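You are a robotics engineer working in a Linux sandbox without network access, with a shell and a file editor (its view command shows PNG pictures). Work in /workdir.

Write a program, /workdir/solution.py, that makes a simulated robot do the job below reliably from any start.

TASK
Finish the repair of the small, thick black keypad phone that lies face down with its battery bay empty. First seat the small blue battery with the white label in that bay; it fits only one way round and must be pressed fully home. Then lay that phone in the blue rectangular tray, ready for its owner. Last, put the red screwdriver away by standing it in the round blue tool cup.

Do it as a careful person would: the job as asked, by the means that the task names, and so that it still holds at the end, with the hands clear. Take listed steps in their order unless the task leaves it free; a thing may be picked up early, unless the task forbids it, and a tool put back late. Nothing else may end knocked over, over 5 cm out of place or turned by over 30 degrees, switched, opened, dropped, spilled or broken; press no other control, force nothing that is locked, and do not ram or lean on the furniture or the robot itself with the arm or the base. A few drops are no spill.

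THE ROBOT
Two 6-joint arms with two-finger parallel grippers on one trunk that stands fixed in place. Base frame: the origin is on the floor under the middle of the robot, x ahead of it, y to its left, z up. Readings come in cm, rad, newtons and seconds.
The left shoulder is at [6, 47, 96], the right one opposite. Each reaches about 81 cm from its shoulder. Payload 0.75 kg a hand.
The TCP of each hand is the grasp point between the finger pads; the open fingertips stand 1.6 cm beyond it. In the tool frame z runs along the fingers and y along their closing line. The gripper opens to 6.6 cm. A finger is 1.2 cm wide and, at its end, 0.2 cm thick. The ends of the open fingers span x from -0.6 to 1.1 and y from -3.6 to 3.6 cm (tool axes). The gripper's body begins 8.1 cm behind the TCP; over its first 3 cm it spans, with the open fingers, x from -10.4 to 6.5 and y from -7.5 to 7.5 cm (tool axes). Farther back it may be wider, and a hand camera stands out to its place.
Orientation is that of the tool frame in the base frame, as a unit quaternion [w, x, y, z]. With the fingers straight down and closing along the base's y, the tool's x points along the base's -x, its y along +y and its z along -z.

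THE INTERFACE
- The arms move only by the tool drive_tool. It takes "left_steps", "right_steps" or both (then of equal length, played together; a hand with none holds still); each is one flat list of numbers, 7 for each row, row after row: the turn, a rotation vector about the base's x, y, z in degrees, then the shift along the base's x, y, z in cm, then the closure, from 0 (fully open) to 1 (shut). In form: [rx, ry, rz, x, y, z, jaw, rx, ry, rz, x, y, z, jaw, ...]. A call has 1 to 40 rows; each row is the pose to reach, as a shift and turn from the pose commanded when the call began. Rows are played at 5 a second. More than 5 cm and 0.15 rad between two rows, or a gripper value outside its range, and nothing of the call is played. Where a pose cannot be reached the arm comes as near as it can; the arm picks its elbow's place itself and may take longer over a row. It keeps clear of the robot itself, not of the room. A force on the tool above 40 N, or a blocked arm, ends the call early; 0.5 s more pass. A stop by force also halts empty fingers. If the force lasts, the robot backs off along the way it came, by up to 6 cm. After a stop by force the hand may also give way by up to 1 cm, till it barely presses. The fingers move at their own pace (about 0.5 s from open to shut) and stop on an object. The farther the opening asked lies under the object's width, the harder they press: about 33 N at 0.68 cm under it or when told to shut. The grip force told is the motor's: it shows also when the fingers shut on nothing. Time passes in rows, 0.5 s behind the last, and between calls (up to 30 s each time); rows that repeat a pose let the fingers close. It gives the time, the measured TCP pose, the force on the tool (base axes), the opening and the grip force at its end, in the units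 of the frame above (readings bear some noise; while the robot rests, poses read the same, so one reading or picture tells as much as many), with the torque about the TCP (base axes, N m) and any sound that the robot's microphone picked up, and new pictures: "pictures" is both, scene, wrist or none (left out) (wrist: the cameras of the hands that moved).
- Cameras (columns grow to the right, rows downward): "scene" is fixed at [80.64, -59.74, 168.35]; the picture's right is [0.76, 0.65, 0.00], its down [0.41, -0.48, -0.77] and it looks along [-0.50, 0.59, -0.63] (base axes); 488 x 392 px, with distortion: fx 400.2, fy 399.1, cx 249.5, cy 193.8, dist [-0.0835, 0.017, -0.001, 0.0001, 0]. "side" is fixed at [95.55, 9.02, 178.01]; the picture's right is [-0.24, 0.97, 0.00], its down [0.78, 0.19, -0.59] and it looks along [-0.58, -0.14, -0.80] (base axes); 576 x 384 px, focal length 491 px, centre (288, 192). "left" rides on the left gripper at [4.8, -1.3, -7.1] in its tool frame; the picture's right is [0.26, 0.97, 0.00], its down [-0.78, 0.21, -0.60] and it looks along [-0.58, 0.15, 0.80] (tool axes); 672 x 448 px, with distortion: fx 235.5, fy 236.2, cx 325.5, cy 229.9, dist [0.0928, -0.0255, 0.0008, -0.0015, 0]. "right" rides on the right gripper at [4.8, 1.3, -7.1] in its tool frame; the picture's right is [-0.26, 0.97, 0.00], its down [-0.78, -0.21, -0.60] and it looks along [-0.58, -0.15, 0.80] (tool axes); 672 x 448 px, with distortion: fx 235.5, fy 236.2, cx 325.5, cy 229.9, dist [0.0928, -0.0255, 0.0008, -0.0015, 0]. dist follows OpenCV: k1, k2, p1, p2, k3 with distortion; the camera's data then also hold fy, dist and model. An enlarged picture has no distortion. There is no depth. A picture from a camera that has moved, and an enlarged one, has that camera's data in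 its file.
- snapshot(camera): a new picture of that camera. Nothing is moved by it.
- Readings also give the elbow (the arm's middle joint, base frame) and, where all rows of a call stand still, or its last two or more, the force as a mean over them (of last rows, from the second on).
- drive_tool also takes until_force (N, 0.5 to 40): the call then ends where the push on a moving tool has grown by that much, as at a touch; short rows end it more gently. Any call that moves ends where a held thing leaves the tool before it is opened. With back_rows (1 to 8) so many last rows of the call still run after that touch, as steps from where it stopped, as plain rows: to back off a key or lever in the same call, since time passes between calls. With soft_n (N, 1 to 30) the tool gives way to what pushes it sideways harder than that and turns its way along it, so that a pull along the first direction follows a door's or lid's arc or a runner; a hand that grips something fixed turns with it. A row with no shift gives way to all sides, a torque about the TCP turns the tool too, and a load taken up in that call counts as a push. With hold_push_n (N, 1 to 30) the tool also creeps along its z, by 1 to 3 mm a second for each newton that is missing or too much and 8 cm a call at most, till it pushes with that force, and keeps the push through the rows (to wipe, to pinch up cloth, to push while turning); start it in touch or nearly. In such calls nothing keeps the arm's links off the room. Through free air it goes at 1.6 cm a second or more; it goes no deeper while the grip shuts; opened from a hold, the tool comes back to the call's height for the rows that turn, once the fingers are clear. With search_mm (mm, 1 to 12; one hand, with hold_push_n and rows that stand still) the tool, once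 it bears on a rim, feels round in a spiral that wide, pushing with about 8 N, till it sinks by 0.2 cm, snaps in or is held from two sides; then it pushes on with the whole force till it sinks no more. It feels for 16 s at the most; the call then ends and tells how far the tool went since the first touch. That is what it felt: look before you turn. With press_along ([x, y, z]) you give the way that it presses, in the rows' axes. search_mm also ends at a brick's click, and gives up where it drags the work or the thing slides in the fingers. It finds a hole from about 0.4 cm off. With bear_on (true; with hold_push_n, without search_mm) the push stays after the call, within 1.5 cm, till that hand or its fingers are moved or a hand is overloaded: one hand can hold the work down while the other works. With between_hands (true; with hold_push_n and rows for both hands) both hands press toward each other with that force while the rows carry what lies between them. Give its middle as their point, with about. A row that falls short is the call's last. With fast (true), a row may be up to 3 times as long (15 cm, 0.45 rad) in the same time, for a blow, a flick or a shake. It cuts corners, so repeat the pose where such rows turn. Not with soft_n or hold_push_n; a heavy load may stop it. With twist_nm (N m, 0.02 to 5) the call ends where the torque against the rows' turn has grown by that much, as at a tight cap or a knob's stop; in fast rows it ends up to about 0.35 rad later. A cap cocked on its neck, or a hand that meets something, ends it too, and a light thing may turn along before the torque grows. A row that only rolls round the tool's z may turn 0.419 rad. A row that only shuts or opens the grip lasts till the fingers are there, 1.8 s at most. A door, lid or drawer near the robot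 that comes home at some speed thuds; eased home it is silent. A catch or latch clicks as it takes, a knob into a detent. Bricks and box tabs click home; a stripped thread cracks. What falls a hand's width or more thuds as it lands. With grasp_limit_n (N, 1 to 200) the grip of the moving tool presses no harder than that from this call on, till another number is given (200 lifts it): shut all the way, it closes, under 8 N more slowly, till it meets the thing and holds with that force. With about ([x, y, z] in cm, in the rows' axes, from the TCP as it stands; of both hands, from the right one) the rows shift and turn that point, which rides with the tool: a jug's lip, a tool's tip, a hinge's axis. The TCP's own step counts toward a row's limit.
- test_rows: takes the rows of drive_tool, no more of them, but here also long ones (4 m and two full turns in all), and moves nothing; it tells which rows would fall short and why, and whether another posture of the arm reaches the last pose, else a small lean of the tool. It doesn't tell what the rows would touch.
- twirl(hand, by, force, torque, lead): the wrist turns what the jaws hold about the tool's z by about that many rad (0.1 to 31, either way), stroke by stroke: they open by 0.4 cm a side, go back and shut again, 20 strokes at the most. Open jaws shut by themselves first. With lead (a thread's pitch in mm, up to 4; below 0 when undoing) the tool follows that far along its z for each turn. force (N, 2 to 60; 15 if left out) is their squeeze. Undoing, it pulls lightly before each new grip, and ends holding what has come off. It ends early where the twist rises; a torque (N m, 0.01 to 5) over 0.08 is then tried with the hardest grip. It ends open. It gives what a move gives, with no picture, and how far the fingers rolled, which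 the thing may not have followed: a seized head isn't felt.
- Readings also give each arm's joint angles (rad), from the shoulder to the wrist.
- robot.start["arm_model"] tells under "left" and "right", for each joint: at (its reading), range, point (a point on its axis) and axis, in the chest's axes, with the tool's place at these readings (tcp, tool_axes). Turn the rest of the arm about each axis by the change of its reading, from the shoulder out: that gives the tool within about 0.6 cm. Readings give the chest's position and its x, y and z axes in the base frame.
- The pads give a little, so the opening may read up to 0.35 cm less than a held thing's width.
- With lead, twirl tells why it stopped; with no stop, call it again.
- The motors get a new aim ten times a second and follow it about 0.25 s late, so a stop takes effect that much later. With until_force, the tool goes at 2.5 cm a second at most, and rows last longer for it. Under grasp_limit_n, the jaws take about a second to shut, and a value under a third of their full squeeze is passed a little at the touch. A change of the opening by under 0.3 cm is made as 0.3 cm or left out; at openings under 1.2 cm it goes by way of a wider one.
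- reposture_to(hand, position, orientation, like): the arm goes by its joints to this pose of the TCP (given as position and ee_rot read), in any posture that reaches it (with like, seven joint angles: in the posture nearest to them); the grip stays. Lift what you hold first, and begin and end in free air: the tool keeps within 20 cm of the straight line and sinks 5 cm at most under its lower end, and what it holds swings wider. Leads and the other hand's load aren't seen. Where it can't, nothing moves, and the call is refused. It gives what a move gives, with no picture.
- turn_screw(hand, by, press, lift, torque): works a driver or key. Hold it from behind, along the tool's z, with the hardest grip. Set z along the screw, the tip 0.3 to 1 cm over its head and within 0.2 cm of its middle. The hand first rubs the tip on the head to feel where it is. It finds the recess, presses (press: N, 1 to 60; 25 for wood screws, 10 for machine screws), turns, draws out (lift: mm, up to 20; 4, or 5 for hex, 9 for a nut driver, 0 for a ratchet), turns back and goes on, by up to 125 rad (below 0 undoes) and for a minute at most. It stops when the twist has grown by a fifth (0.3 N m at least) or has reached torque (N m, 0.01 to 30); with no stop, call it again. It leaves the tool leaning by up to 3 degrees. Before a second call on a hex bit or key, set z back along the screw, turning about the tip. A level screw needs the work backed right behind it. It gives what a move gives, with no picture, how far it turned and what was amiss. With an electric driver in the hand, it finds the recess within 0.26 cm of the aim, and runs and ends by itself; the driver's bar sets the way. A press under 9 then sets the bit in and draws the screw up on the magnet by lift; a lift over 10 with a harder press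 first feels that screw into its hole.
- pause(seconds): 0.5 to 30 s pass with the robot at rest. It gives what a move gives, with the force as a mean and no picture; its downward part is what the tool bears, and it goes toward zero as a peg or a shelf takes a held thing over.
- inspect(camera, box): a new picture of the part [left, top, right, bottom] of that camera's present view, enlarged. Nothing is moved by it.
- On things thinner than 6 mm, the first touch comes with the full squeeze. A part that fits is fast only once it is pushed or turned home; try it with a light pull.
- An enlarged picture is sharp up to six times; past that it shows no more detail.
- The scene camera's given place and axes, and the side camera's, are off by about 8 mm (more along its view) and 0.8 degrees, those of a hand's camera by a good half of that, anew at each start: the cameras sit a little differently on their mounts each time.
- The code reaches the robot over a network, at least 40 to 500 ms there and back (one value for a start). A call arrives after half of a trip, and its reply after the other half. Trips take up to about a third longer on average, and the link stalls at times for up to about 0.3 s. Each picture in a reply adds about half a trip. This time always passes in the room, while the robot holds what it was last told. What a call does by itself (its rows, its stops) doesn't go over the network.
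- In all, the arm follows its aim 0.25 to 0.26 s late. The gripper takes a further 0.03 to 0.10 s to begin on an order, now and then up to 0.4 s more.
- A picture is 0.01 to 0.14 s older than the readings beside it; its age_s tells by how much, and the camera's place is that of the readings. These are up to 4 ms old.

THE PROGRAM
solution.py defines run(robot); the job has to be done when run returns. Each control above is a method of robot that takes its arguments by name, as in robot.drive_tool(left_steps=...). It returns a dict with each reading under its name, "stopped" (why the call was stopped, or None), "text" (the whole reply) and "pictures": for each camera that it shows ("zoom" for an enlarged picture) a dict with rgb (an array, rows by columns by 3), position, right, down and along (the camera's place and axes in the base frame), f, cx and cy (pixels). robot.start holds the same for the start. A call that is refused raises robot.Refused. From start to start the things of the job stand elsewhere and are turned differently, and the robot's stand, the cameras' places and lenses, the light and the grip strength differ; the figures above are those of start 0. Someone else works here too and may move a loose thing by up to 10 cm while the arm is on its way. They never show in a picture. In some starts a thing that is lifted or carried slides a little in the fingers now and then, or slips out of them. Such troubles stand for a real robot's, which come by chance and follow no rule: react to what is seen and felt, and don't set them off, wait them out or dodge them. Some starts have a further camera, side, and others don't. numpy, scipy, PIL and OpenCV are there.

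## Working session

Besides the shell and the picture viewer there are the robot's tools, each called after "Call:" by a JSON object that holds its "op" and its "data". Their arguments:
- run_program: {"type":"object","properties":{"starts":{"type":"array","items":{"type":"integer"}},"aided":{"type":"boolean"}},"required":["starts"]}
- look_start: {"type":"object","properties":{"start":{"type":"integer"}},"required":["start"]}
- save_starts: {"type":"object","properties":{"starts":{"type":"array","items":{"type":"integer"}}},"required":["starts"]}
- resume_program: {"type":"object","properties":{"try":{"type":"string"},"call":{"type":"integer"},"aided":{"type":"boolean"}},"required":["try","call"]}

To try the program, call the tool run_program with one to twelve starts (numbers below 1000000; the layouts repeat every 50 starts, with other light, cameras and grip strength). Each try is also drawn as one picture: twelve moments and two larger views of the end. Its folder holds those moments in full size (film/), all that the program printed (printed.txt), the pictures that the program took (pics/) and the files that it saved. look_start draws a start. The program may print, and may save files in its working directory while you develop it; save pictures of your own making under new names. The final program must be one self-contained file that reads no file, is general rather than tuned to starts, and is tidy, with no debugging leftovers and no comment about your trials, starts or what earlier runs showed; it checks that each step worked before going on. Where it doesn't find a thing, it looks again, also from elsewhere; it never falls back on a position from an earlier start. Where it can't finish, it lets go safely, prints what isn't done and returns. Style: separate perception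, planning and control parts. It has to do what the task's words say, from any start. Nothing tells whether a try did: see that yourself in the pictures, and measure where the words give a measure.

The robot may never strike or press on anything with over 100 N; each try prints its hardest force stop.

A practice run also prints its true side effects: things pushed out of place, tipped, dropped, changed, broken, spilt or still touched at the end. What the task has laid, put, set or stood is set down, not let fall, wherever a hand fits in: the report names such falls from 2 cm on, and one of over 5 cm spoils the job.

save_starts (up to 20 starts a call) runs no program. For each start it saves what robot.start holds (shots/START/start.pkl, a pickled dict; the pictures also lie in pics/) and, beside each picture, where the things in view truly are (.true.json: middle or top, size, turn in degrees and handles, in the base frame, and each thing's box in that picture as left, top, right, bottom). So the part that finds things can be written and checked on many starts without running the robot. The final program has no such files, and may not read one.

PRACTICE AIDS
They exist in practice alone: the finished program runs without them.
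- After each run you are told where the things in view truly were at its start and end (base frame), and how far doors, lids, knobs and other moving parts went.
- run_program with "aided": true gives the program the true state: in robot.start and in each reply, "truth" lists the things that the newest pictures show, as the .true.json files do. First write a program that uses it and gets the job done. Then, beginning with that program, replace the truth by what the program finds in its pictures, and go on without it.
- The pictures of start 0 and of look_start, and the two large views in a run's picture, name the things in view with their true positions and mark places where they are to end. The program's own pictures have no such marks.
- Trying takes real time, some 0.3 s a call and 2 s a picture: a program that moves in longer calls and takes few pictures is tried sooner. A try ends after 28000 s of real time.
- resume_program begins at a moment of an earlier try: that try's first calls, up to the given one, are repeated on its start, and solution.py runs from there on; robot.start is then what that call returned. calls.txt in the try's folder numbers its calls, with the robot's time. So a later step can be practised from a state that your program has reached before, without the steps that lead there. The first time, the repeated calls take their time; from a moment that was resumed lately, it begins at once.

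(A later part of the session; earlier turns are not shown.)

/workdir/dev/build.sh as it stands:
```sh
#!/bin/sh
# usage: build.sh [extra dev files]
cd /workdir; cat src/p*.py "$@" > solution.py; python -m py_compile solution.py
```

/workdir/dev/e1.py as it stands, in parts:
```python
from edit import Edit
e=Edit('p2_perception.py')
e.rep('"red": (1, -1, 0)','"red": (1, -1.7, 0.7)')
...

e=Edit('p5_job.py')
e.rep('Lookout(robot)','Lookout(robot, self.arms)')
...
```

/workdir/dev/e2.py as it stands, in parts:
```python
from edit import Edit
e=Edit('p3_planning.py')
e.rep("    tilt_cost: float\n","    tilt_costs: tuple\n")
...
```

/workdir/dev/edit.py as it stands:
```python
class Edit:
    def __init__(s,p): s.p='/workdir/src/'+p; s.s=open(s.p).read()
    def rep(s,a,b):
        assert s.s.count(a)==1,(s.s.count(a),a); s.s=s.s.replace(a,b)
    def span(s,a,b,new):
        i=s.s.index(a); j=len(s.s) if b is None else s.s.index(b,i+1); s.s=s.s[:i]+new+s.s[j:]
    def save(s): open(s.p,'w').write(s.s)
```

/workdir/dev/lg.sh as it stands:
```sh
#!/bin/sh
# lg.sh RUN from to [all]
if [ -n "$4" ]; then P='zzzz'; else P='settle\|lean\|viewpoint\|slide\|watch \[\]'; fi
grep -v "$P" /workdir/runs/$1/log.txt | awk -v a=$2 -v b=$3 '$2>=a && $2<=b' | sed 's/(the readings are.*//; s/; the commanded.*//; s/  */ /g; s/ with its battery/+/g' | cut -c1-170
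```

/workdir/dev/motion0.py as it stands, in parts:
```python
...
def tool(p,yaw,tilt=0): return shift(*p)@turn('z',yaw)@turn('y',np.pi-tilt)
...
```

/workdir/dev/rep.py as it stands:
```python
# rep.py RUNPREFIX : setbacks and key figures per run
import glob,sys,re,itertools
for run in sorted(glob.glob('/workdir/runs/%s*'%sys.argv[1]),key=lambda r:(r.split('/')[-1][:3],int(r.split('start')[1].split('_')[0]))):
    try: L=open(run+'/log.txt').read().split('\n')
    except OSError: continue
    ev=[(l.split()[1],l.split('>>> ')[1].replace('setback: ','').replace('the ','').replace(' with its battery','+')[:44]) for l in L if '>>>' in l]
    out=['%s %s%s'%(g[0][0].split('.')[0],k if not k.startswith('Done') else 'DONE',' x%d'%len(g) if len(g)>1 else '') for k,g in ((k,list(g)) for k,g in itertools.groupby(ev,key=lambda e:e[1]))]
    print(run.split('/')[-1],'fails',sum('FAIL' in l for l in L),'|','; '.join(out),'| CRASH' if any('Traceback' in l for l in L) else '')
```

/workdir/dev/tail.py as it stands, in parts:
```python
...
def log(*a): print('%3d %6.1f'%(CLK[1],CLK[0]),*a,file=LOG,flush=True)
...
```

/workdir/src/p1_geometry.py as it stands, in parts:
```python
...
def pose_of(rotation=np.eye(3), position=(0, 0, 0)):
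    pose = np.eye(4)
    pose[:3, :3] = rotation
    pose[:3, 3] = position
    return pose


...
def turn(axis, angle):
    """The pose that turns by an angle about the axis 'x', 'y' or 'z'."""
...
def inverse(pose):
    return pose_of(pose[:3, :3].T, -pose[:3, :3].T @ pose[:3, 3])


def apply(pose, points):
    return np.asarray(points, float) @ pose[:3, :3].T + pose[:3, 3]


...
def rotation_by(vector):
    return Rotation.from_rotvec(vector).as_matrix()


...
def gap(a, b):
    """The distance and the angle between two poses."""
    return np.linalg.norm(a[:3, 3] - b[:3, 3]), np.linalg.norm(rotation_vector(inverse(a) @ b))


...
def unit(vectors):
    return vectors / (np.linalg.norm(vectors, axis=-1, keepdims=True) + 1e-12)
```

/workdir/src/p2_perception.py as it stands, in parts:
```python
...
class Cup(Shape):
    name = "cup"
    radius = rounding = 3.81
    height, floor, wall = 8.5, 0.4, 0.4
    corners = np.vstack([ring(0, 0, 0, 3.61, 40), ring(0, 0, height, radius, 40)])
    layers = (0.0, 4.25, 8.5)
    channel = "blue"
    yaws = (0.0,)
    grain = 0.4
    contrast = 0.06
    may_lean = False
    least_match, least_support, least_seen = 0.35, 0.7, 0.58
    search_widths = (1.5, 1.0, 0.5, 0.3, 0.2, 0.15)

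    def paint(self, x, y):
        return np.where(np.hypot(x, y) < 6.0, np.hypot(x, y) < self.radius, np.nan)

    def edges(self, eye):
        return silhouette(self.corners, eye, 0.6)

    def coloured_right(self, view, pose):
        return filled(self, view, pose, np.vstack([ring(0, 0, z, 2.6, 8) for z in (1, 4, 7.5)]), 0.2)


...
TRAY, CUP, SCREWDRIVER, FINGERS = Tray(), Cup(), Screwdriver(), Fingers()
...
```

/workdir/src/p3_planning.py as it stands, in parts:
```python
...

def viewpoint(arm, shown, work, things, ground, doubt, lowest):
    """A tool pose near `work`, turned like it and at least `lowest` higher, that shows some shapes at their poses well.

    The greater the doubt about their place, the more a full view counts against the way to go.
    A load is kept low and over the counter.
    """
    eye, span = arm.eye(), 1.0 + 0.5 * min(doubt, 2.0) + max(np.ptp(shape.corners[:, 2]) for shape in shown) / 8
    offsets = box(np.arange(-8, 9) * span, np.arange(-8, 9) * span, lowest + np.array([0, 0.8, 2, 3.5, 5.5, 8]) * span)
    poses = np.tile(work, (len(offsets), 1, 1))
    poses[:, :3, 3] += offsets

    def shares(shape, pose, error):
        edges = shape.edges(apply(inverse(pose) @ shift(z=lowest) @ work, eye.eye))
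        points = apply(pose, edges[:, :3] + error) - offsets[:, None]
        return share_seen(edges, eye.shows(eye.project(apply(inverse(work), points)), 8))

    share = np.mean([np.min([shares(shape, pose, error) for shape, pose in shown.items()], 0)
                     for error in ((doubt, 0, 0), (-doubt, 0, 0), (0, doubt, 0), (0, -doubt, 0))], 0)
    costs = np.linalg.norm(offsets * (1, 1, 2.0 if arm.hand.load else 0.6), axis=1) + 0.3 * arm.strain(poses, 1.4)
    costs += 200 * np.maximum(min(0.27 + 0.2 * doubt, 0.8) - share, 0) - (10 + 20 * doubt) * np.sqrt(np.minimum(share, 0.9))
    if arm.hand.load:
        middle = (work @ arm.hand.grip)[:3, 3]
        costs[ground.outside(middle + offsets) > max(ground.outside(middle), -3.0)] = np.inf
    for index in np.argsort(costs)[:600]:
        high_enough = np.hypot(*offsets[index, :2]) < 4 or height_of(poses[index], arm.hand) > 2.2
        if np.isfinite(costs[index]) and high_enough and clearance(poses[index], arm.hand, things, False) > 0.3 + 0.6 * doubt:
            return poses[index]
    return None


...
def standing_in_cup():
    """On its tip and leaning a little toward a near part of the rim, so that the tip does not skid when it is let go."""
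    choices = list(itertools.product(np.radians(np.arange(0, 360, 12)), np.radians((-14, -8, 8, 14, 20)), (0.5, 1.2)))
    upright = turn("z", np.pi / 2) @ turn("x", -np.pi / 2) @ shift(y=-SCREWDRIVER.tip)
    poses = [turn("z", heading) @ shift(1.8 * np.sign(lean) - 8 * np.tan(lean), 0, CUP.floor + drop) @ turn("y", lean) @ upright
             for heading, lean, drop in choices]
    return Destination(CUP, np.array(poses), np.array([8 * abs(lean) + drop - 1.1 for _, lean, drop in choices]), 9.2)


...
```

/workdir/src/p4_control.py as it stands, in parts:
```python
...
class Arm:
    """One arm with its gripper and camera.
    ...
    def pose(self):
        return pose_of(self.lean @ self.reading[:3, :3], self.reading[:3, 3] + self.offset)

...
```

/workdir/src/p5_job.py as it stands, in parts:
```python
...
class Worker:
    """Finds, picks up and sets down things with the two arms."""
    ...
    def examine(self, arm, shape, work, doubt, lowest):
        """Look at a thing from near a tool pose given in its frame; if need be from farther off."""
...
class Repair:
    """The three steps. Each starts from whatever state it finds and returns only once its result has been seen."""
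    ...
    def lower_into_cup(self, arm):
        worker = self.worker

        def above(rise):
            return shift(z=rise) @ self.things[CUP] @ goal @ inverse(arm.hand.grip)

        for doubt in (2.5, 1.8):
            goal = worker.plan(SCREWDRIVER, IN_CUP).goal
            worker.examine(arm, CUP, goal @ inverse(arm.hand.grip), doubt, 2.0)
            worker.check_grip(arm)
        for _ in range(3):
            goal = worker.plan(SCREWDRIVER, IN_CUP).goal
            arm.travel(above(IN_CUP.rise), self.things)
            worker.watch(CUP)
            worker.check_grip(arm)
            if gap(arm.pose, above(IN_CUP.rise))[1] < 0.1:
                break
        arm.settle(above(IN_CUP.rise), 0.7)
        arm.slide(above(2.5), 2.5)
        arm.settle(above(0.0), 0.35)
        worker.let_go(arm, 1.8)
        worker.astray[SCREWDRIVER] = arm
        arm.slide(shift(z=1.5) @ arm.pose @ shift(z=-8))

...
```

```bash
cd /workdir/dev; cat > exp_cup.py <<'E'

Repair.seat_battery=lambda s:None
Repair.lay_phone=lambda s:None
def SD(arm,tag,things=None):
    L=[]
    for cam in ('scene',arm.side):
        r=arm.robot.snapshot(camera=cam); L+=r['truth']
    s=TRUTH['red screwdriver']; c=TRUTH['blue tool cup']
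    caps=[t for t in L if t['name']=='swivel cap' and abs(np.linalg.norm(np.array(t['centre'])-s['centre'])-5.8)<0.4 and t['centre'][2]>95]
    if not caps: log('SD',tag,'no cap',s['centre'],s['foot_top_z']); return
    ax=unit(np.array(caps[0]['centre'])-s['centre']); mid=np.array(s['centre'])-c['centre']+[0,0,4.25]
    R=turn('z',-np.arctan2(arm.pose[1,2],arm.pose[0,2]))[:3,:3]
    log('SD',tag,'tip',R@(mid-5.15*ax),'foot %.1f'%(s['foot_top_z'][0]-90),'lean %.0f'%np.degrees(np.arccos(min(ax[2],1))),'rim',(R@(mid+ax*(8.5-mid[2])/ax[2]))[:2],'cup',c['centre'][:2],c['tilt'])
_lg=Worker.let_go
def lg(w,arm,spare):
    if arm.hand.load is SCREWDRIVER and (arm.pose@arm.hand.grip)[2,1]<-0.7:
        R=turn('z',-np.arctan2(arm.pose[1,2],arm.pose[0,2]))[:3,:3]; p=arm.pose@arm.hand.grip; c=w.things[CUP][:3,3]; tip=apply(p,[0,5.15,0])-c; ax=-p[:3,1]
        log('SD meant tip',R@tip,'lean %.0f'%np.degrees(np.arccos(ax[2])),'rim',(R@(tip+ax*(8.5-tip[2])/ax[2]))[:2])
        SD(arm,'down'); _lg(w,arm,spare); arm.robot.pause(seconds=1); SD(arm,'open')
    else: _lg(w,arm,spare)
Worker.let_go=lg
_slide=Arm.slide
def sl(arm,target,*a):
    back=not arm.hand.load and arm.jaw<1 and abs(arm.pose[2,2])<0.7 and gap(arm.pose,target)[0]>7
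    _slide(arm,target,*a)
    if back: SD(arm,'back')
Arm.slide=sl
E
./build.sh dev/tail.py dev/exp_cup.py
```

```text
(no output)
```

Call:
{"op": "run_program", "data": {"starts": [101,104,121,136,140,113,150,126], "aided": true}}

```text
start 101: the program ran to its end; ended at 189 s after 108 calls; force stops 0; side effects: none; picture: runs/028_start101/film.png
truly, at the start (base frame, cm): keypad phone middle [42.2, -19.6, 90.7], turned 91.0 degrees; blue parts tray middle [42.1, 5.9, 91.7], turned -30.0 degrees; red screwdriver middle [43.9, -9.8, 90.5], turned 73.0 degrees; blue tool cup middle [66.1, -7.5, 94.3], turned -90.0 degrees; swivel cap middle [49.4, -11.5, 90.6], turned to -0.0 degrees (shut 0.0, open 360.0); blue battery middle [49.0, -33.0, 90.3], turned -90.0 degrees; phone battery middle [64.2, -22.1, 90.7], turned -36.0 degrees
truly, at the end (base frame, cm): keypad phone middle [42.2, -19.6, 90.7], turned 91.0 degrees; blue parts tray middle [42.1, 5.9, 91.7], turned -30.0 degrees; red screwdriver middle [65.0, -9.6, 95.9], turned 151.0 degrees; blue tool cup middle [66.1, -7.5, 94.3], turned -90.0 degrees; blue battery middle [49.0, -33.0, 90.3], turned -90.0 degrees
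truly, parts that move: swivel cap turns from 0 (shut) to 360 (open) degrees: -0 at the start, -2.1 to 24.6 on the way, 24.5 at the end; power button slides from 0 (shut) to 1 (open) mm: -0 at the start, -0 to -0 on the way, -0 at the end; swivel cap turns from 0 (shut) to 360 (open) degrees: -0 at the start, -0 to -0 on the way, -0 at the end; tweezers leg turns from 0 (shut) to 3 (open) degrees: 3 at the start, 3 to 3 on the way, 3 at the end; swivel cap turns from 0 (shut) to 360 (open) degrees: 0 at the start, 0 to 0 on the way, 0 at the end; left board screw turns from 0 (shut) to 1080 (open) degrees: 0 at the start, 0 to 0 on the way, 0 at the end; right board screw turns from 0 (shut) to 1080 (open) degrees: 0 at the start, 0 to 0 on the way, 0 at the end; SIM tray slides from 0 (shut) to 22 (open) mm: 0 at the start, 0 to 0 on the way, 0 at the end
Done: the battery is home, the phone lies in the tray and the screwdriver stands in the cup.

start 104: the program ran to its end; ended at 140 s after 83 calls; force stops 0; side effects: none; picture: runs/028_start104/film.png
truly, at the start (base frame, cm): keypad phone middle [30.7, -8.0, 90.7], turned -39.0 degrees; blue parts tray middle [32.2, 16.8, 91.7], turned 83.0 degrees; red screwdriver middle [49.1, 7.2, 90.5], turned 122.0 degrees; blue tool cup middle [61.1, 7.5, 94.3], turned -90.0 degrees; swivel cap middle [54.0, 10.3, 90.6], turned to -0.0 degrees (shut 0.0, open 360.0); blue battery middle [44.0, -18.0, 90.3], turned -90.0 degrees; old screen middle [61.1, -36.5, 90.1], turned -91.0 degrees; white glue tube middle [62.0, -36.1, 91.4], turned -78.0 degrees; torch box lid middle [67.6, -46.6, 95.3], turned to -0.0 degrees (shut 0.0, open 105.0); silver middle frame middle [54.6, 31.2, 90.3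], turned -2.0 degrees; head torch middle [67.5, -46.8, 92.3], turned -84.0 degrees; plum 6.5 inch screen guard middle [60.0, -26.4, 90.0], turned -77.0 degrees; clear torch box middle [67.6, -46.7, 92.3], turned -84.0 degrees
truly, at the end (base frame, cm): keypad phone middle [30.7, -8.0, 90.7], turned -39.0 degrees; blue parts tray middle [32.2, 16.8, 91.7], turned 83.0 degrees; red screwdriver middle [63.2, 6.9, 95.8], turned 73.0 degrees; blue tool cup middle [61.1, 7.5, 94.3], turned -90.0 degrees; blue battery middle [44.0, -18.0, 90.3], turned -90.0 degrees; silver middle frame middle [54.6, 31.2, 90.3], turned -2.0 degrees; old screen middle [61.1, -36.5, 90.1], turned -91.0 degrees; white glue tube middle [62.0, -36.1, 91.4], turned -78.0 degrees; plum 6.5 inch screen guard middle [60.0, -26.4, 90.0], turned -77.0 degrees
truly, parts that move: swivel cap turns from 0 (shut) to 360 (open) degrees: -0 at the start, -0 to -0 on the way, -0 at the end; torch box lid turns from 0 (shut) to 105 (open) degrees: -0 at the start, -0 to -0 on the way, -0 at the end; power button slides from 0 (shut) to 1 (open) mm: -0 at the start, -0 to -0 on the way, -0 at the end; swivel cap turns from 0 (shut) to 360 (open) degrees: -0 at the start, -0 to -0 on the way, -0 at the end; tweezers leg turns from 0 (shut) to 3 (open) degrees: 3 at the start, 3 to 3 on the way, 3 at the end; swivel cap turns from 0 (shut) to 360 (open) degrees: 0 at the start, 0 to 0 on the way, 0 at the end; left board screw turns from 0 (shut) to 1080 (open) degrees: 0 at the start, 0 to 0 on the way, 0 at the end; swivel cap turns from 0 (shut) to 360 (open) degrees: 1.3 at the start, 1.3 to 1.3 on the way, 1.3 at the end
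Done: the battery is home, the phone lies in the tray and the screwdriver stands in the cup.

start 121: the program ran to its end; ended at 110 s after 59 calls; force stops 0; side effects: none; picture: runs/028_start121/film.png
truly, at the start (base frame, cm): keypad phone middle [36.2, -11.6, 90.7], turned -145.0 degrees; blue parts tray middle [38.3, 18.7, 91.7], turned -80.0 degrees; red screwdriver middle [43.1, 6.3, 90.5], turned 128.0 degrees; blue tool cup middle [66.1, 7.5, 94.3], turned -90.0 degrees; swivel cap middle [47.6, 9.8, 90.6], turned to -0.0 degrees (shut 0.0, open 360.0); blue battery middle [49.0, -18.0, 90.3], turned -90.0 degrees
truly, at the end (base frame, cm): keypad phone middle [36.2, -11.6, 90.7], turned -145.0 degrees; blue parts tray middle [38.3, 18.7, 91.7], turned -80.0 degrees; red screwdriver middle [63.8, 8.1, 95.9], turned 96.0 degrees; blue tool cup middle [66.1, 7.5, 94.3], turned -90.0 degrees; blue battery middle [49.0, -18.0, 90.3], turned -90.0 degrees; silver middle frame middle [59.6, 31.2, 90.3], turned -2.0 degrees
truly, parts that move: swivel cap turns from 0 (shut) to 360 (open) degrees: -0 at the start, -0 to -0 on the way, -0 at the end; swivel cap turns from 0 (shut) to 360 (open) degrees: -0 at the start, -0 to -0 on the way, -0 at the end; tweezers leg turns from 0 (shut) to 3 (open) degrees: 3 at the start, 3 to 3 on the way, 3 at the end; swivel cap turns from 0 (shut) to 360 (open) degrees: 0 at the start, 0 to 0 on the way, 0 at the end; power button slides from 0 (shut) to 1 (open) mm: -0 at the start, -0 to -0 on the way, -0 at the end; swivel cap turns from 0 (shut) to 360 (open) degrees: 5.8 at the start, 5.8 to 5.8 on the way, 5.8 at the end; swivel cap turns from 0 (shut) to 360 (open) degrees: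 6.1 at the start, 6.1 to 6.1 on the way, 6.1 at the end; swivel cap turns from 0 (shut) to 360 (open) degrees: 6.1 at the start, 6.1 to 6.1 on the way, 6.1 at the end
Done: the battery is home, the phone lies in the tray and the screwdriver stands in the cup.

start 136: the program ran to its end; ended at 141 s after 63 calls; force stops 0; side effects: none; picture: runs/028_start136/film.png
truly, at the start (base frame, cm): keypad phone middle [45.5, -7.5, 90.7], turned 38.0 degrees; blue parts tray middle [48.8, 24.6, 91.7], turned -1.0 degrees; red screwdriver middle [37.5, 5.8, 90.5], turned -16.0 degrees; blue tool cup middle [66.1, 7.5, 94.3], turned -90.0 degrees; swivel cap middle [35.9, 0.3, 90.6], turned to -0.0 degrees (shut 0.0, open 360.0); blue battery middle [49.0, -18.0, 90.3], turned -90.0 degrees
truly, at the end (base frame, cm): keypad phone middle [45.5, -7.5, 90.7], turned 38.0 degrees; blue parts tray middle [48.8, 24.6, 91.7], turned -1.0 degrees; red screwdriver middle [65.5, 9.8, 95.9], turned -33.0 degrees; blue tool cup middle [66.1, 7.5, 94.3], turned -90.0 degrees; blue battery middle [49.0, -18.0, 90.3], turned -90.0 degrees; silver middle frame middle [59.6, 31.2, 90.3], turned -2.0 degrees
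truly, parts that move: swivel cap turns from 0 (shut) to 360 (open) degrees: -0 at the start, -0 to -0 on the way, -0 at the end; swivel cap turns from 0 (shut) to 360 (open) degrees: 0 at the start, 0 to 0 on the way, 0 at the end; power button slides from 0 (shut) to 1 (open) mm: -0 at the start, -0 to -0 on the way, -0 at the end; tweezers leg turns from 0 (shut) to 3 (open) degrees: 3 at the start, 3 to 3 on the way, 3 at the end; swivel cap turns from 0 (shut) to 360 (open) degrees: 0 at the start, 0 to 0 on the way, 0 at the end; right board screw turns from 0 (shut) to 1080 (open) degrees: 0 at the start, 0 to 0 on the way, 0 at the end; SIM tray slides from 0 (shut) to 22 (open) mm: 0 at the start, 0 to 0 on the way, 0 at the end; left board screw turns from 0 (shut) to 1080 (open) degrees: 0 at the start, 0 to 0 on the way, 0 at the end
Done: the battery is home, the phone lies in the tray and the screwdriver stands in the cup.

start 140: the program ran to its end; ended at 199 s after 91 calls; force stops 0; side effects: none; picture: runs/028_start140/film.png
truly, at the start (base frame, cm): keypad phone middle [47.9, 0.8, 90.7], turned 61.0 degrees; blue parts tray middle [40.4, 22.4, 91.7], turned -38.0 degrees; red screwdriver middle [54.3, 16.3, 90.5], turned -18.0 degrees; blue tool cup middle [67.4, 7.9, 94.3], turned 5.0 degrees; blue battery middle [49.0, -18.0, 90.3], turned -90.0 degrees; swivel cap middle [52.5, 10.8, 90.6], turned to -0.0 degrees (shut 0.0, open 360.0); silver middle frame middle [59.6, 31.2, 90.3], turned -2.0 degrees
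truly, at the end (base frame, cm): keypad phone middle [47.9, 0.8, 90.7], turned 61.0 degrees; blue parts tray middle [46.4, 28.9, 91.7], turned -38.0 degrees; red screwdriver middle [65.2, 9.0, 95.9], turned 69.0 degrees; blue tool cup middle [67.4, 7.9, 94.3], turned 5.0 degrees; blue battery middle [49.0, -18.0, 90.3], turned -90.0 degrees; silver middle frame middle [59.6, 31.2, 90.3], turned -2.0 degrees
truly, parts that move: swivel cap turns from 0 (shut) to 360 (open) degrees: -0 at the start, -0 to -0 on the way, -0 at the end; swivel cap turns from 0 (shut) to 360 (open) degrees: -0 at the start, -0 to -0 on the way, -0 at the end; tweezers leg turns from 0 (shut) to 3 (open) degrees: 3 at the start, 3 to 3 on the way, 3 at the end; swivel cap turns from 0 (shut) to 360 (open) degrees: 0 at the start, 0 to 0 on the way, 0 at the end; power button slides from 0 (shut) to 1 (open) mm: -0 at the start, -0 to -0 on the way, -0 at the end; left board screw turns from 0 (shut) to 1080 (open) degrees: 0 at the start, 0 to 0 on the way, 0 at the end; swivel cap turns from 0 (shut) to 360 (open) degrees: -0 at the start, -0 to -0 on the way, -0 at the end; swivel cap turns from 0 (shut) to 360 (open) degrees: -0 at the start, -0 to -0 on the way, -0 at the end
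Done: the battery is home, the phone lies in the tray and the screwdriver stands in the cup.

start 113: the program ran to its end; ended at 174 s after 108 calls; force stops 0; side effects: none; picture: runs/028_start113/film.png
truly, at the start (base frame, cm): keypad phone middle [45.4, -4.4, 90.7], turned 101.0 degrees; blue parts tray middle [43.5, 28.8, 91.7], turned 5.0 degrees; red screwdriver middle [45.6, 18.6, 90.5], turned 88.0 degrees; blue tool cup middle [64.3, 8.3, 94.3], turned -91.0 degrees; swivel cap middle [51.4, 18.4, 90.6], turned to -0.0 degrees (shut 0.0, open 360.0); silver middle frame middle [59.6, 31.2, 90.3], turned -2.0 degrees; blue battery middle [49.0, -18.0, 90.3], turned -90.0 degrees
truly, at the end (base frame, cm): keypad phone middle [45.4, -4.4, 90.7], turned 101.0 degrees; blue parts tray middle [43.5, 28.8, 91.7], turned 5.0 degrees; red screwdriver middle [62.2, 8.8, 95.8], turned 78.0 degrees; blue tool cup middle [64.3, 8.3, 94.3], turned -91.0 degrees; blue battery middle [49.0, -18.0, 90.3], turned -90.0 degrees; silver middle frame middle [59.6, 31.2, 90.3], turned -2.0 degrees
truly, parts that move: swivel cap turns from 0 (shut) to 360 (open) degrees: -0 at the start, -0.1 to -0 on the way, -0.1 at the end; swivel cap turns from 0 (shut) to 360 (open) degrees: -0 at the start, -0 to -0 on the way, -0 at the end; tweezers leg turns from 0 (shut) to 3 (open) degrees: 3 at the start, 3 to 3 on the way, 3 at the end; swivel cap turns from 0 (shut) to 360 (open) degrees: 0 at the start, 0 to 0 on the way, 0 at the end; power button slides from 0 (shut) to 1 (open) mm: -0 at the start, -0 to -0 on the way, -0 at the end; left board screw turns from 0 (shut) to 1080 (open) degrees: 0 at the start, 0 to 0 on the way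, 0 at the end; swivel cap turns from 0 (shut) to 360 (open) degrees: 1.6 at the start, 1.6 to 1.6 on the way, 1.6 at the end; swivel cap turns from 0 (shut) to 360 (open) degrees: 1.9 at the start, 1.9 to 1.9 on the way, 1.9 at the end
Done: the battery is home, the phone lies in the tray and the screwdriver stands in the cup.

start 150: the program ran to its end; ended at 84 s after 54 calls; force stops 0; side effects: none; picture: runs/028_start150/film.png
truly, at the start (base frame, cm): keypad phone middle [35.6, -0.6, 90.7], turned -27.0 degrees; blue parts tray middle [42.2, 27.0, 91.7], turned -168.0 degrees; red screwdriver middle [50.7, 13.3, 90.5], turned -97.0 degrees; blue tool cup middle [63.6, 13.1, 94.3], turned 93.0 degrees; swivel cap middle [44.9, 14.0, 90.6], turned to -0.0 degrees (shut 0.0, open 360.0); silver middle frame middle [54.6, 36.2, 90.3], turned -2.0 degrees; torch box lid middle [67.6, -41.6, 95.3], turned to -0.0 degrees (shut 0.0, open 105.0); old screen middle [61.1, -31.5, 90.1], turned -91.0 degrees; white glue tube middle [62.0, -31.1, 91.4], turned -78.0 degrees; head torch middle [67.5, -41.8, 92.3], turned -84.0 degrees; blue battery middle [44.0, -13.0, 90.3], turned -90.0 degrees
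truly, at the end (base frame, cm): keypad phone middle [35.6, -0.6, 90.7], turned -27.0 degrees; blue parts tray middle [42.2, 27.0, 91.7], turned -168.0 degrees; red screwdriver middle [62.3, 14.6, 95.7], turned 13.0 degrees; blue tool cup middle [63.6, 13.1, 94.3], turned 93.0 degrees; silver middle frame middle [54.6, 36.2, 90.3], turned -2.0 degrees; blue battery middle [44.0, -13.0, 90.3], turned -90.0 degrees; old screen middle [61.1, -31.5, 90.1], turned -91.0 degrees; white glue tube middle [62.0, -31.1, 91.4], turned -78.0 degrees
truly, parts that move: swivel cap turns from 0 (shut) to 360 (open) degrees: -0 at the start, -0 to -0 on the way, -0 at the end; torch box lid turns from 0 (shut) to 105 (open) degrees: -0 at the start, -0 to -0 on the way, -0 at the end; swivel cap turns from 0 (shut) to 360 (open) degrees: -0 at the start, -0 to -0 on the way, -0 at the end; tweezers leg turns from 0 (shut) to 3 (open) degrees: 3 at the start, 3 to 3 on the way, 3 at the end; swivel cap turns from 0 (shut) to 360 (open) degrees: 0 at the start, 0 to 0 on the way, 0 at the end; left board screw turns from 0 (shut) to 1080 (open) degrees: 0 at the start, 0 to 0 on the way, 0 at the end; right board screw turns from 0 (shut) to 1080 (open) degrees: 0 at the start, 0 to 0 on the way, 0 at the end; power button slides from 0 (shut) to 1 (open) mm: -0 at the start, -0 to -0 on the way, -0 at the end
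Done: the battery is home, the phone lies in the tray and the screwdriver stands in the cup.

start 126: the program ran to its end; ended at 98 s after 55 calls; force stops 0; side effects: none; picture: runs/028_start126/film.png
truly, at the start (base frame, cm): keypad phone middle [37.6, -8.3, 90.7], turned -49.0 degrees; blue parts tray middle [43.0, 24.2, 91.7], turned -162.0 degrees; red screwdriver middle [40.4, 5.8, 90.5], turned -70.0 degrees; blue tool cup middle [61.1, 7.5, 94.3], turned -90.0 degrees; swivel cap middle [35.0, 3.8, 90.6], turned to -0.0 degrees (shut 0.0, open 360.0); blue battery middle [44.0, -18.0, 90.3], turned -90.0 degrees; old screen middle [61.1, -36.5, 90.1], turned -91.0 degrees; white glue tube middle [62.0, -36.1, 91.4], turned -78.0 degrees; torch box lid middle [67.6, -46.6, 95.3], turned to -0.0 degrees (shut 0.0, open 105.0); head torch middle [67.5, -46.8, 92.3], turned -84.0 degrees; plum 6.5 inch screen guard middle [60.0, -26.4, 90.0], turned -77.0 degrees; silver middle frame middle [54.6, 31.2, 90.3], turned -2.0 degrees; clear torch box middle [67.6, -46.7, 92.3], turned -84.0 degrees
truly, at the end (base frame, cm): keypad phone middle [37.6, -8.3, 90.7], turned -49.0 degrees; blue parts tray middle [43.0, 24.2, 91.7], turned -162.0 degrees; red screwdriver middle [62.2, 5.1, 96.0], turned 32.0 degrees; blue tool cup middle [61.1, 7.5, 94.3], turned -90.0 degrees; blue battery middle [44.0, -18.0, 90.3], turned -90.0 degrees; silver middle frame middle [54.6, 31.2, 90.3], turned -2.0 degrees; old screen middle [61.1, -36.5, 90.1], turned -91.0 degrees; white glue tube middle [62.0, -36.1, 91.4], turned -78.0 degrees; plum 6.5 inch screen guard middle [60.0, -26.4, 90.0], turned -77.0 degrees
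truly, parts that move: swivel cap turns from 0 (shut) to 360 (open) degrees: -0 at the start, -0 to -0 on the way, -0 at the end; torch box lid turns from 0 (shut) to 105 (open) degrees: -0 at the start, -0 to -0 on the way, -0 at the end; power button slides from 0 (shut) to 1 (open) mm: -0 at the start, -0 to -0 on the way, -0 at the end; swivel cap turns from 0 (shut) to 360 (open) degrees: -0 at the start, -0 to -0 on the way, -0 at the end; tweezers leg turns from 0 (shut) to 3 (open) degrees: 3 at the start, 3 to 3 on the way, 3 at the end; swivel cap turns from 0 (shut) to 360 (open) degrees: 0 at the start, 0 to 0 on the way, 0 at the end; left board screw turns from 0 (shut) to 1080 (open) degrees: 0 at the start, 0 to 0 on the way, 0 at the end; right board screw turns from 0 (shut) to 1080 (open) degrees: 0 at the start, 0 to 0 on the way, 0 at the end
Done: the battery is home, the phone lies in the tray and the screwdriver stands in the cup.
```

```bash
cd /workdir/dev; python rep.py 028; for d in ../runs/028_*; do echo $d; grep ' SD ' $d/log.txt | cut -c11-; done
```

```text
028_start101 fails 6 | 28 screwdriver has moved; 108 cup cannot be seen from near; 188 DONE 
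028_start104 fails 0 | 138 DONE 
028_start113 fails 6 | 100 cup cannot be seen from near; 172 DONE 
028_start121 fails 2 | 109 DONE 
028_start126 fails 0 | 97 DONE 
028_start136 fails 1 | 29 screwdriver has moved; 139 DONE 
028_start140 fails 0 | 97 tray has moved; 196 DONE 
028_start150 fails 0 | 84 DONE 
../runs/028_start101
 SD meant tip [-0.73 -0.02  0.75] lean 8 rim [-1.79 -0.01]
 SD down tip [-1.02  0.04  1.05] foot 1.0 lean 8 rim [-2.01 -0.06] cup [66.1, -7.5] 0
 SD open tip [-1.    0.08  0.89] foot 0.8 lean 15 rim [-3.1  -0.13] cup [66.1, -7.5] 0
 SD back tip [-1.    0.08  0.89] foot 0.8 lean 15 rim [-3.1  -0.14] cup [66.1, -7.5] 0
../runs/028_start104
 SD meant tip [ 0.68 -0.12  1.09] lean 8 rim [ 1.67 -0.13]
 SD down tip [0.72 0.24 0.83] foot 0.8 lean 6 rim [1.46 0.02] cup [61.1, 7.5] 0
 SD open tip [0.77 0.12 0.8 ] foot 0.8 lean 16 rim [ 2.97 -0.19] cup [61.1, 7.5] 0
 SD back tip [0.77 0.12 0.8 ] foot 0.8 lean 16 rim [ 2.97 -0.18] cup [61.1, 7.5] 0
../runs/028_start113
 SD meant tip [-0.72 -0.01  1.02] lean 8 rim [-1.77  0.03]
 SD down tip [-0.32  0.18  1.28] foot 1.2 lean 10 rim [-1.63  0.26] cup [64.3, 8.3] 0
 SD open tip [-0.51  0.25  0.87] foot 0.7 lean 19 rim [-3.07  0.19] cup [64.3, 8.3] 0
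 SD back tip [-0.51  0.25  0.87] foot 0.7 lean 19 rim [-3.07  0.19] cup [64.3, 8.3] 0
../runs/028_start121
 SD meant tip [-0.76  0.09  0.9 ] lean 8 rim [-1.8  -0.14]
 SD down tip [-1.14  0.73  0.88] foot 0.8 lean 10 rim [-2.46  0.53] cup [66.1, 7.5] 0
 SD open tip [-1.09  0.71  0.88] foot 0.8 lean 15 rim [-3.04 -0.  ] cup [66.1, 7.5] 0
 SD back tip [-1.1   0.7   0.88] foot 0.8 lean 15 rim [-3.04 -0.03] cup [66.1, 7.5] 0
../runs/028_start126
 SD meant tip [0.63 0.02 0.96] lean 8 rim [1.69 0.02]
 SD down tip [ 1.97 -0.09  1.21] foot 1.2 lean 4 rim [ 2.46 -0.23] cup [61.1, 7.5] 0
 SD open tip [ 1.83 -0.21  0.86] foot 0.8 lean 9 rim [ 3.03 -0.28] cup [61.1, 7.5] 0
 SD back tip [ 1.83 -0.2   0.86] foot 0.8 lean 9 rim [ 3.03 -0.28] cup [61.1, 7.5] 0
../runs/028_start136
 SD meant tip [-0.7   0.17  1.07] lean 8 rim [-1.75  0.32]
 SD down tip [-0.82  0.58  1.65] foot 1.6 lean 8 rim [-1.79  0.76] cup [66.1, 7.5] 0
 SD open tip [-1.11  0.53  0.86] foot 0.7 lean 14 rim [-3.06  0.23] cup [66.1, 7.5] 0
 SD back tip [-1.03  0.5   0.87] foot 0.7 lean 15 rim [-3.04  0.39] cup [66.1, 7.5] 0
../runs/028_start140
 SD meant tip [-0.72  0.06  1.03] lean 8 rim [-1.78  0.09]
 SD down tip [-1.25  1.08  0.97] foot 0.9 lean 9 rim [-2.47  1.09] cup [67.4, 7.9] 0
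 SD open tip [-1.29  1.04  0.83] foot 0.8 lean 13 rim [-3.    0.53] cup [67.4, 7.9] 0
 SD back tip [-1.18  0.96  0.85] foot 0.8 lean 14 rim [-3.02  0.42] cup [67.4, 7.9] 0
../runs/028_start150
 SD meant tip [-0.78  0.02  0.99] lean 8 rim [-1.86  0.  ]
 SD down tip [-0.12 -0.02  0.99] foot 0.9 lean 11 rim [-1.51 -0.2 ] cup [63.6, 13.1] 0
 SD open tip [-0.23 -0.03  0.81] foot 0.7 lean 20 rim [-2.99 -0.38] cup [63.6, 13.1] 0
 SD back tip [-0.23 -0.03  0.81] foot 0.7 lean 20 rim [-2.99 -0.37] cup [63.6, 13.1] 0
```

```bash
cd /workdir/dev; ./lg.sh 028_start101 50 112 | cut -c1-150; ./lg.sh 028_start113 45 102 | cut -c1-150; ./lg.sh 028_start121 45 102 | cut -c1-150; ./lg.sh 028_start140 30 140 | cut -c1-150; cat sv.py
```

```text
 37 54.3 GRIP 0.68
 39 56.2 v019_held sup 0.83 seen 0.78 delta [-0.08 0.05 0.06 0.36 0. -0.28]
 39 56.2 PLAN screwdriver right cost 1.9 y -4.5 tilt -5 roll 12 cam +1 goal tilt 92
 41 68.4 travel right [ 47.1 5.74 105.31] err [ 0.2 0.28 -0.25] 2.2 q [ 1.18 1.05 0.76 -1.74 1.12 1.79]
 42 68.4 v020_Cup_FAIL doubt 4.656121242219915
 44 68.4 v021_Cup doubt 2.0 sup 0.97 seen 1.00 delta [-0.03 -0.01 -0.03 0.01 -0.08 0.4 ] TRUE err (-0.2 -1.3 93.4) foot 90.0
 46 71.7 travel right [ 50.16 5.74 104.86] err [-0.07 -0.02 -0.21] 0.3 q [ 1.13 1.13 0.63 -1.73 1.11 1.76]
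 47 71.7 v022_Cup_FAIL doubt 4.27583543659423
 49 71.7 v023_Cup doubt 2.0 sup 0.99 seen 1.00 delta [ 0.04 -0. 0.05 -0.18 0.03 1.25] TRUE err (-0.1 -1.3 91.6) foot 90.0
 51 75.9 travel right [ 37.91 8.81 106.86] err [ 0.08 0.32 -0.72] 0.8 q [ 1.35 1.07 0.69 -1.69 1.32 1.73]
 52 75.9 v024_Cup_FAIL doubt 6.12507194448436
 54 75.9 v025_Cup doubt 2.0 sup 0.96 seen 1.00 delta [ 0.03 0.02 0.02 0.09 -0.15 0.99] TRUE err (-0.2 -1.3 93.0) foot 90.0
 57 89.6 travel right [29.31 -4.95 94.25] err [-0.21 -0.58 1.62] 2.5 q [ 1.1 0.8 0.83 -0.1 1.73 -1.53]
 58 89.6 v026_held sup 0.80 seen 0.78 delta [ 0.14 0.1 -0.09 -3.39 -0.01 0.08]
 61 96.1 LET GO
 64 108.5 travel right [ 25. -40.88 113. ] err [0.56 0.39 1.06] 2.9 q [ 0.36 -0.25 1.54 -0.05 1.88 0.32]
 64 108.5 >>> setback: the cup cannot be seen from near
 66 108.5 v027_Cup doubt 2.0 sup 0.96 seen 1.00 delta [ 0.1 0.03 0.12 -0.11 -0.15 1.94] TRUE err (-0.1 -1.2 91.1) foot 90.0
 66 108.5 PLAN screwdriver right cost 2.0 y -4.4 tilt -18 roll 0 cam +1 goal tilt 80
 34 45.7 v014_held sup 0.85 seen 0.79 delta [0.05 0.04 0.11 0.65 0. 0.37]
 34 45.7 PLAN screwdriver left cost 2.3 y -4.5 tilt 1 roll 0 cam +1 goal tilt 83
 36 57.3 travel left [ 46.67 -3.66 103.66] err [ 0.24 -0.1 -0.1 ] 1.9 q [-1.15 0.89 1.01 1.66 0.99 -1.85]
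 37 57.3 v015_Cup doubt 4.432531416443518 sup 0.86 seen 0.87 delta [-0.07 -1.62 2.07 2.38 -1.58 0.46] TRUE err (-0.2 -1.2 96.2) foot 90.0
 38 57.3 v016_held sup 0.85 seen 0.79 delta [-0.05 -0.01 0.04 0.05 0.02 0.02]
 38 57.3 PLAN screwdriver left cost 2.4 y -4.4 tilt 1 roll 0 cam +1 goal tilt 99
 39 63.7 travel left [ 45.94 -5.51 103.35] err [ 0.11 -0.2 0.16] 0.9 q [-1.21 1.17 0.64 1.85 1.31 -1.84]
 40 63.7 v017_Cup_FAIL doubt 4.320094476075696
 42 63.7 v018_Cup doubt 2.0 sup 0.84 seen 1.00 delta [-0.22 0.2 -0.58 -0.97 -1.17 0.05] TRUE err (-0.4 0.9 101.5) foot 90.0
 44 66.9 travel left [ 45.44 -5.91 105.35] err [-0.02 -0.12 -0.12] 0.4 q [-1.22 1.18 0.58 1.83 1.33 -1.77]
 45 66.9 v019_Cup_FAIL doubt 4.506156504638099
 47 66.9 v020_Cup doubt 2.0 sup 0.82 seen 1.00 delta [ 0.04 -0.02 -0. -0.15 -0.43 0.4 ] TRUE err (-0.0 0.7 101.7) foot 90.0
 49 73.1 travel left [ 54.63 3.28 107.35] err [ 0.19 -0.03 -0.33] 0.4 q [-0.99 0.96 0.93 1.94 1.15 -1.97]
 50 73.1 v021_Cup_FAIL doubt 2.921516762529939
 52 73.1 v022_Cup doubt 2.0 sup 0.88 seen 1.00 delta [-0.25 0.22 -0.66 -1.27 -1.43 1.04] TRUE err (-0.4 0.9 103.3) foot 90.0
 54 82.0 travel left [34.01 3.35 94.06] err [-0.44 0.49 0.87] 3.2 q [-1.02 0.82 0.83 0.04 1.55 -2.06]
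 55 82.0 v023_held sup 0.85 seen 0.79 delta [ 0.11 0.04 -0.04 -0.26 0. -0.21]
 58 88.4 LET GO
 61 100.0 travel left [ 25. 40.89 113. ] err [ 0.6 -0.32 0.91] 3.1 q [-0.29 -0.25 1.55 -0.03 1.87 -0.28]
 61 100.0 >>> setback: the cup cannot be seen from near
 63 100.0 v024_Cup doubt 2.0 sup 0.82 seen 1.00 delta [-0.07 0.04 -0.2 -0.14 -0.75 -1.98] TRUE err (-0.2 0.7 79.0) foot 90.0
 63 100.0 PLAN screwdriver left cost 1.8 y -4.4 tilt -24 roll 0 cam +1 goal tilt 74
 27 53.1 GRIP 0.67
 30 56.4 v011_held sup 0.82 seen 0.85 delta [ 0.15 0.04 0.15 1.67 -0.01 -1.19]
 30 56.4 PLAN screwdriver left cost 1.5 y -4.5 tilt -16 roll -12 cam +1 goal tilt 82
 32 70.6 travel left [ 43.99 -0.98 103.09] err [ 0.11 -0.3 0.39] 2.9 q [-1.17 0.74 1.26 1.71 0.95 -1.94]
 33 70.6 v012_Cup doubt 4.916024524086503 sup 0.94 seen 1.00 delta [ 0.95 0.63 1.37 -0.54 -1.35 -1.34] TRUE err (0.7 1.3 91.0) foot 90.0
 34 70.6 v013_held sup 0.87 seen 0.85 delta [-0.01 -0.07 0.25 1.53 0.01 -0.06]
 34 70.6 PLAN screwdriver left cost 1.5 y -4.4 tilt -14 roll -12 cam +1 goal tilt 83
 35 76.3 travel left [ 54.23 0.12 103. ] err [ 0.02 -0.05 -0.23] 0.4 q [-0.98 0.89 1.03 1.8 0.82 -1.95]
 36 76.3 v014_Cup doubt 3.5438136204652944 sup 0.95 seen 0.63 delta [-0.18 -0.57 0.01 0.08 0.26 0.03] TRUE err (0.2 0.8 92.3) foot 90.0
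 37 76.3 v015_held sup 0.87 seen 0.85 delta [-0.03 0.01 -0.07 -0.9 0. 0.16]
 37 76.3 PLAN screwdriver left cost 1.4 y -4.4 tilt -15 roll -12 cam +1 goal tilt 82
 38 82.3 travel left [ 63.02 8.43 110.23] err [ 0.15 -0.05 -0.37] 0.7 q [-0.75 0.8 0.93 1.62 0.57 -1.66]
 40 82.3 v016_Cup_FAIL doubt 2.0
 42 82.3 v017_Cup doubt 2.0 sup 1.00 seen 0.96 delta [-0.02 -0.03 0.1 0.42 -0.04 -0.27] TRUE err (-0.3 -0.2 89.9) foot 90.0
 43 82.3 v018_held sup 0.88 seen 0.85 delta [-0.02 -0.01 0.02 0.79 -0. 0.12]
 48 90.8 LET GO
 14 47.1 travel left [53.09 16.11 95.93] err [-0.08 0.24 0.21] 0.4 q [-0.4 0.93 0.67 -0.53 1.51 1.52]
 15 47.1 v007_Screwd doubt 2.0 sup 0.88 seen 1.00 delta [ 0.44 -0.62 0.63 -1.6 0.1 -2.34] TRUE err (0.1 0.1 -2.6) foot 89.9
 17 47.1 v008_Cup doubt 2.0 sup 0.97 seen 1.00 delta [ 0.02 -0.08 0.16 0.34 0.04 -0.37] TRUE err (-0.1 0.6 -6.9) foot 90.0
 19 47.1 PLAN screwdriver left cost 2.9 y -3.8 tilt 36 roll 0 cam +1 goal tilt 36
 21 55.1 travel left [53.41 14.92 93.42] err [ 0. 0.11 -0.02] 0.4 q [-0.38 1. 0.66 -0.66 1.48 1.61]
 22 55.1 v009_Screwd doubt 0.8 sup 0.83 seen 1.00 delta [ 0.07 0.14 0.08 -0.03 -0.12 0.14] TRUE err (0.2 0.4 -0.1) foot 89.9
 29 69.2 GRIP 0.7
 31 71.3 v010_held sup 0.62 seen 1.00 delta [-0.02 -0.07 -0.09 -0.74 -0.16 -0.19]
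 32 77.8 travel left [45.46 12.98 94.22] err [-0.1 -0.02 0.59] 1.2 q [-0.49 0.93 0.73 -0.63 1.68 1.91]
 33 77.8 v011_held sup 0.65 seen 1.00 delta [ 0. 0. 0.02 0.62 -0.14 0.2 ]
 37 86.9 LET GO
 38 89.3 PLAN screwdriver left cost 2.2 y -4.4 tilt -24 roll 0 cam +1 goal tilt 74
 40 97.7 travel left [45.86 11.37 95.56] err [-0.08 0.01 0.67] 1.9 q [-0.88 0.85 0.75 0.4 1.55 1.53]
 41 97.7 v012_Screwd doubt 2.0756574772169554 sup 0.87 seen 1.00 delta [-0.57 -0.16 -0.9 -1.97 -0. -1.53] TRUE err (-0.3 0.7 -0.4) foot 89.9
 43 97.7 v013_Cup doubt 2.0 sup 0.96 seen 1.00 delta [ 0.01 -0.09 0.18 0.43 0.07 -1.04] TRUE err (-0.1 0.6 -6.4) foot 90.0
 45 97.7 v014_Tray doubt 2.0 sup 0.90 seen 0.78 delta [ 0.12 -0.07 -0.15 -0.08 -0.16 -0.01] TRUE err (-0.4 1.4 179.5) foot 90.0
 45 97.7 watch ['tray']
 45 97.7 >>> setback: the tray has moved
 45 97.7 PLAN screwdriver left cost 2.1 y -4.4 tilt -24 roll 0 cam +1 goal tilt 74
 47 107.2 travel left [43.27 11.91 95.56] err [-0.05 -0.02 -0.78] 0.5 q [-0.89 0.77 0.96 0.36 1.43 1.48]
 48 107.2 v015_Screwd doubt 2.0 sup 0.94 seen 1.00 delta [ 0.03 -0.04 -0.07 -0.03 -0.08 0.91] TRUE err (-0.2 0.8 0.5) foot 89.9
 50 107.2 v016_Cup doubt 2.0 sup 0.94 seen 1.00 delta [ 0.02 -0.09 0.14 0.2 -0.02 -0.81] TRUE err (-0.1 0.6 -6.5) foot 90.0
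 52 107.2 v017_Tray doubt 2.0 sup 0.88 seen 0.90 delta [ 0.07 -0.03 -0.09 -0.07 0.01 -0.08] TRUE err (-0.4 1.4 179.5) foot 90.0
 52 107.2 PLAN screwdriver left cost 2.1 y -4.4 tilt -24 roll 0 cam +1 goal tilt 74
 54 114.8 travel left [43.32 11.81 93.06] err [0.08 0.02 0.45] 0.5 q [-0.89 0.78 0.99 0.36 1.39 1.44]
 55 114.8 v018_Screwd doubt 0.8 sup 0.99 seen 0.89 delta [ 0.08 -0.01 0.09 0.63 -0.06 0.07] TRUE err (-0.2 0.8 0.5) foot 89.9
 62 128.0 GRIP 0.7
 65 131.9 v019_held sup 0.84 seen 0.80 delta [ 0.14 -0.26 0.13 1.09 -0.02 0.63]
 65 131.9 PLAN screwdriver left cost 1.6 y -4.2 tilt -23 roll 1 cam +1 goal tilt 75
# sv.py RUNPREFIX cols scale n1 n2 ... | pattern
from lib import *
run=glob.glob('/workdir/runs/%s*'%sys.argv[1])[0]; ims=[]
for a in sys.argv[4:]:
    if '-' in a: lo,hi=map(int,a.split('-')); fs=sum([glob.glob(run+'/v%03d_*.pkl'%i) for i in range(lo,hi+1)],[])
    else: fs=sorted(glob.glob(run+('/v%03d_*.pkl'%int(a) if a.isdigit() else '/v*%s*.pkl'%a)))
    for f in fs:
        v,it=loadv(f); im=overlay(v,it[:1]); cv2.putText(im,os.path.basename(f)[:-4],(5,25),0,0.9,(255,255,0),2); ims.append(im)
mont(ims,int(sys.argv[2]),float(sys.argv[3]))
```

```bash
cd /workdir/dev; python sv.py 028_start101 3 0.55 20 22 24; cp m.png m1.png; python sv.py 028_start113 4 0.5 15 17 19 21
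```

```text
(no output)
```

View /workdir/dev/m1.png

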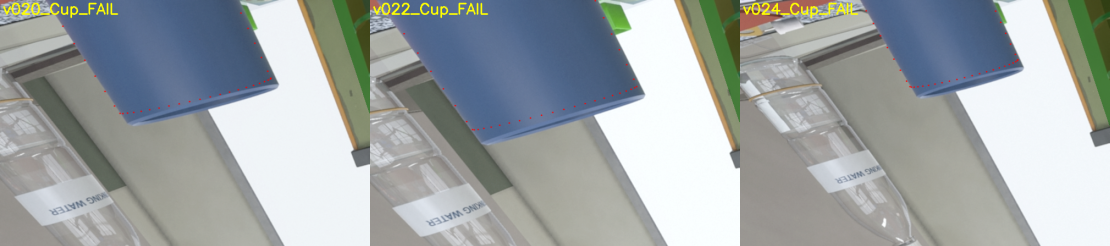

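View /workdir/dev/m.png

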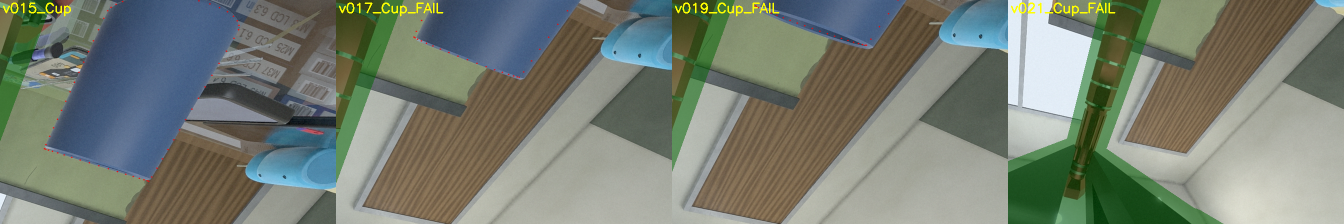

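```bash
cd /workdir/dev; cat > e.py <<'E'
from edit import *
e=Edit('p2_perception.py')
e.rep("height, floor, wall = 8.5, 0.4, 0.4","height, floor, wall = 8.5, 0.8, 0.4")
e.save()
e=Edit('p3_planning.py')
e.rep("(0.5, 1.2)))\n    upright","(0.1, 0.8)))\n    upright")
e.rep("8 * abs(lean) + drop - 1.1","8 * abs(lean) + drop - 0.7")
e.rep('''def viewpoint(''','''def dipped(tool):
    """A tool pose pitched down, if need be, so far that its camera sees what stands ahead on the counter."""
    pitch = max(np.arcsin(tool[2, 2]) + 0.2, 0)
    return pose_of(rotation_by(pitch * unit(np.cross((0, 0, 1), tool[:3, 2]))) @ tool[:3, :3], tool[:3, 3])


def viewpoint(''')
e.save()
e=Edit('p5_job.py')
e.rep("worker.examine(arm, CUP, goal @ inverse(arm.hand.grip), doubt, 2.0)","worker.examine(arm, CUP, dipped(goal @ inverse(arm.hand.grip)), doubt, 2.0)")
e.save()
E
python e.py; ./build.sh dev/tail.py dev/exp_cup.py
```

```text
(no output)
```

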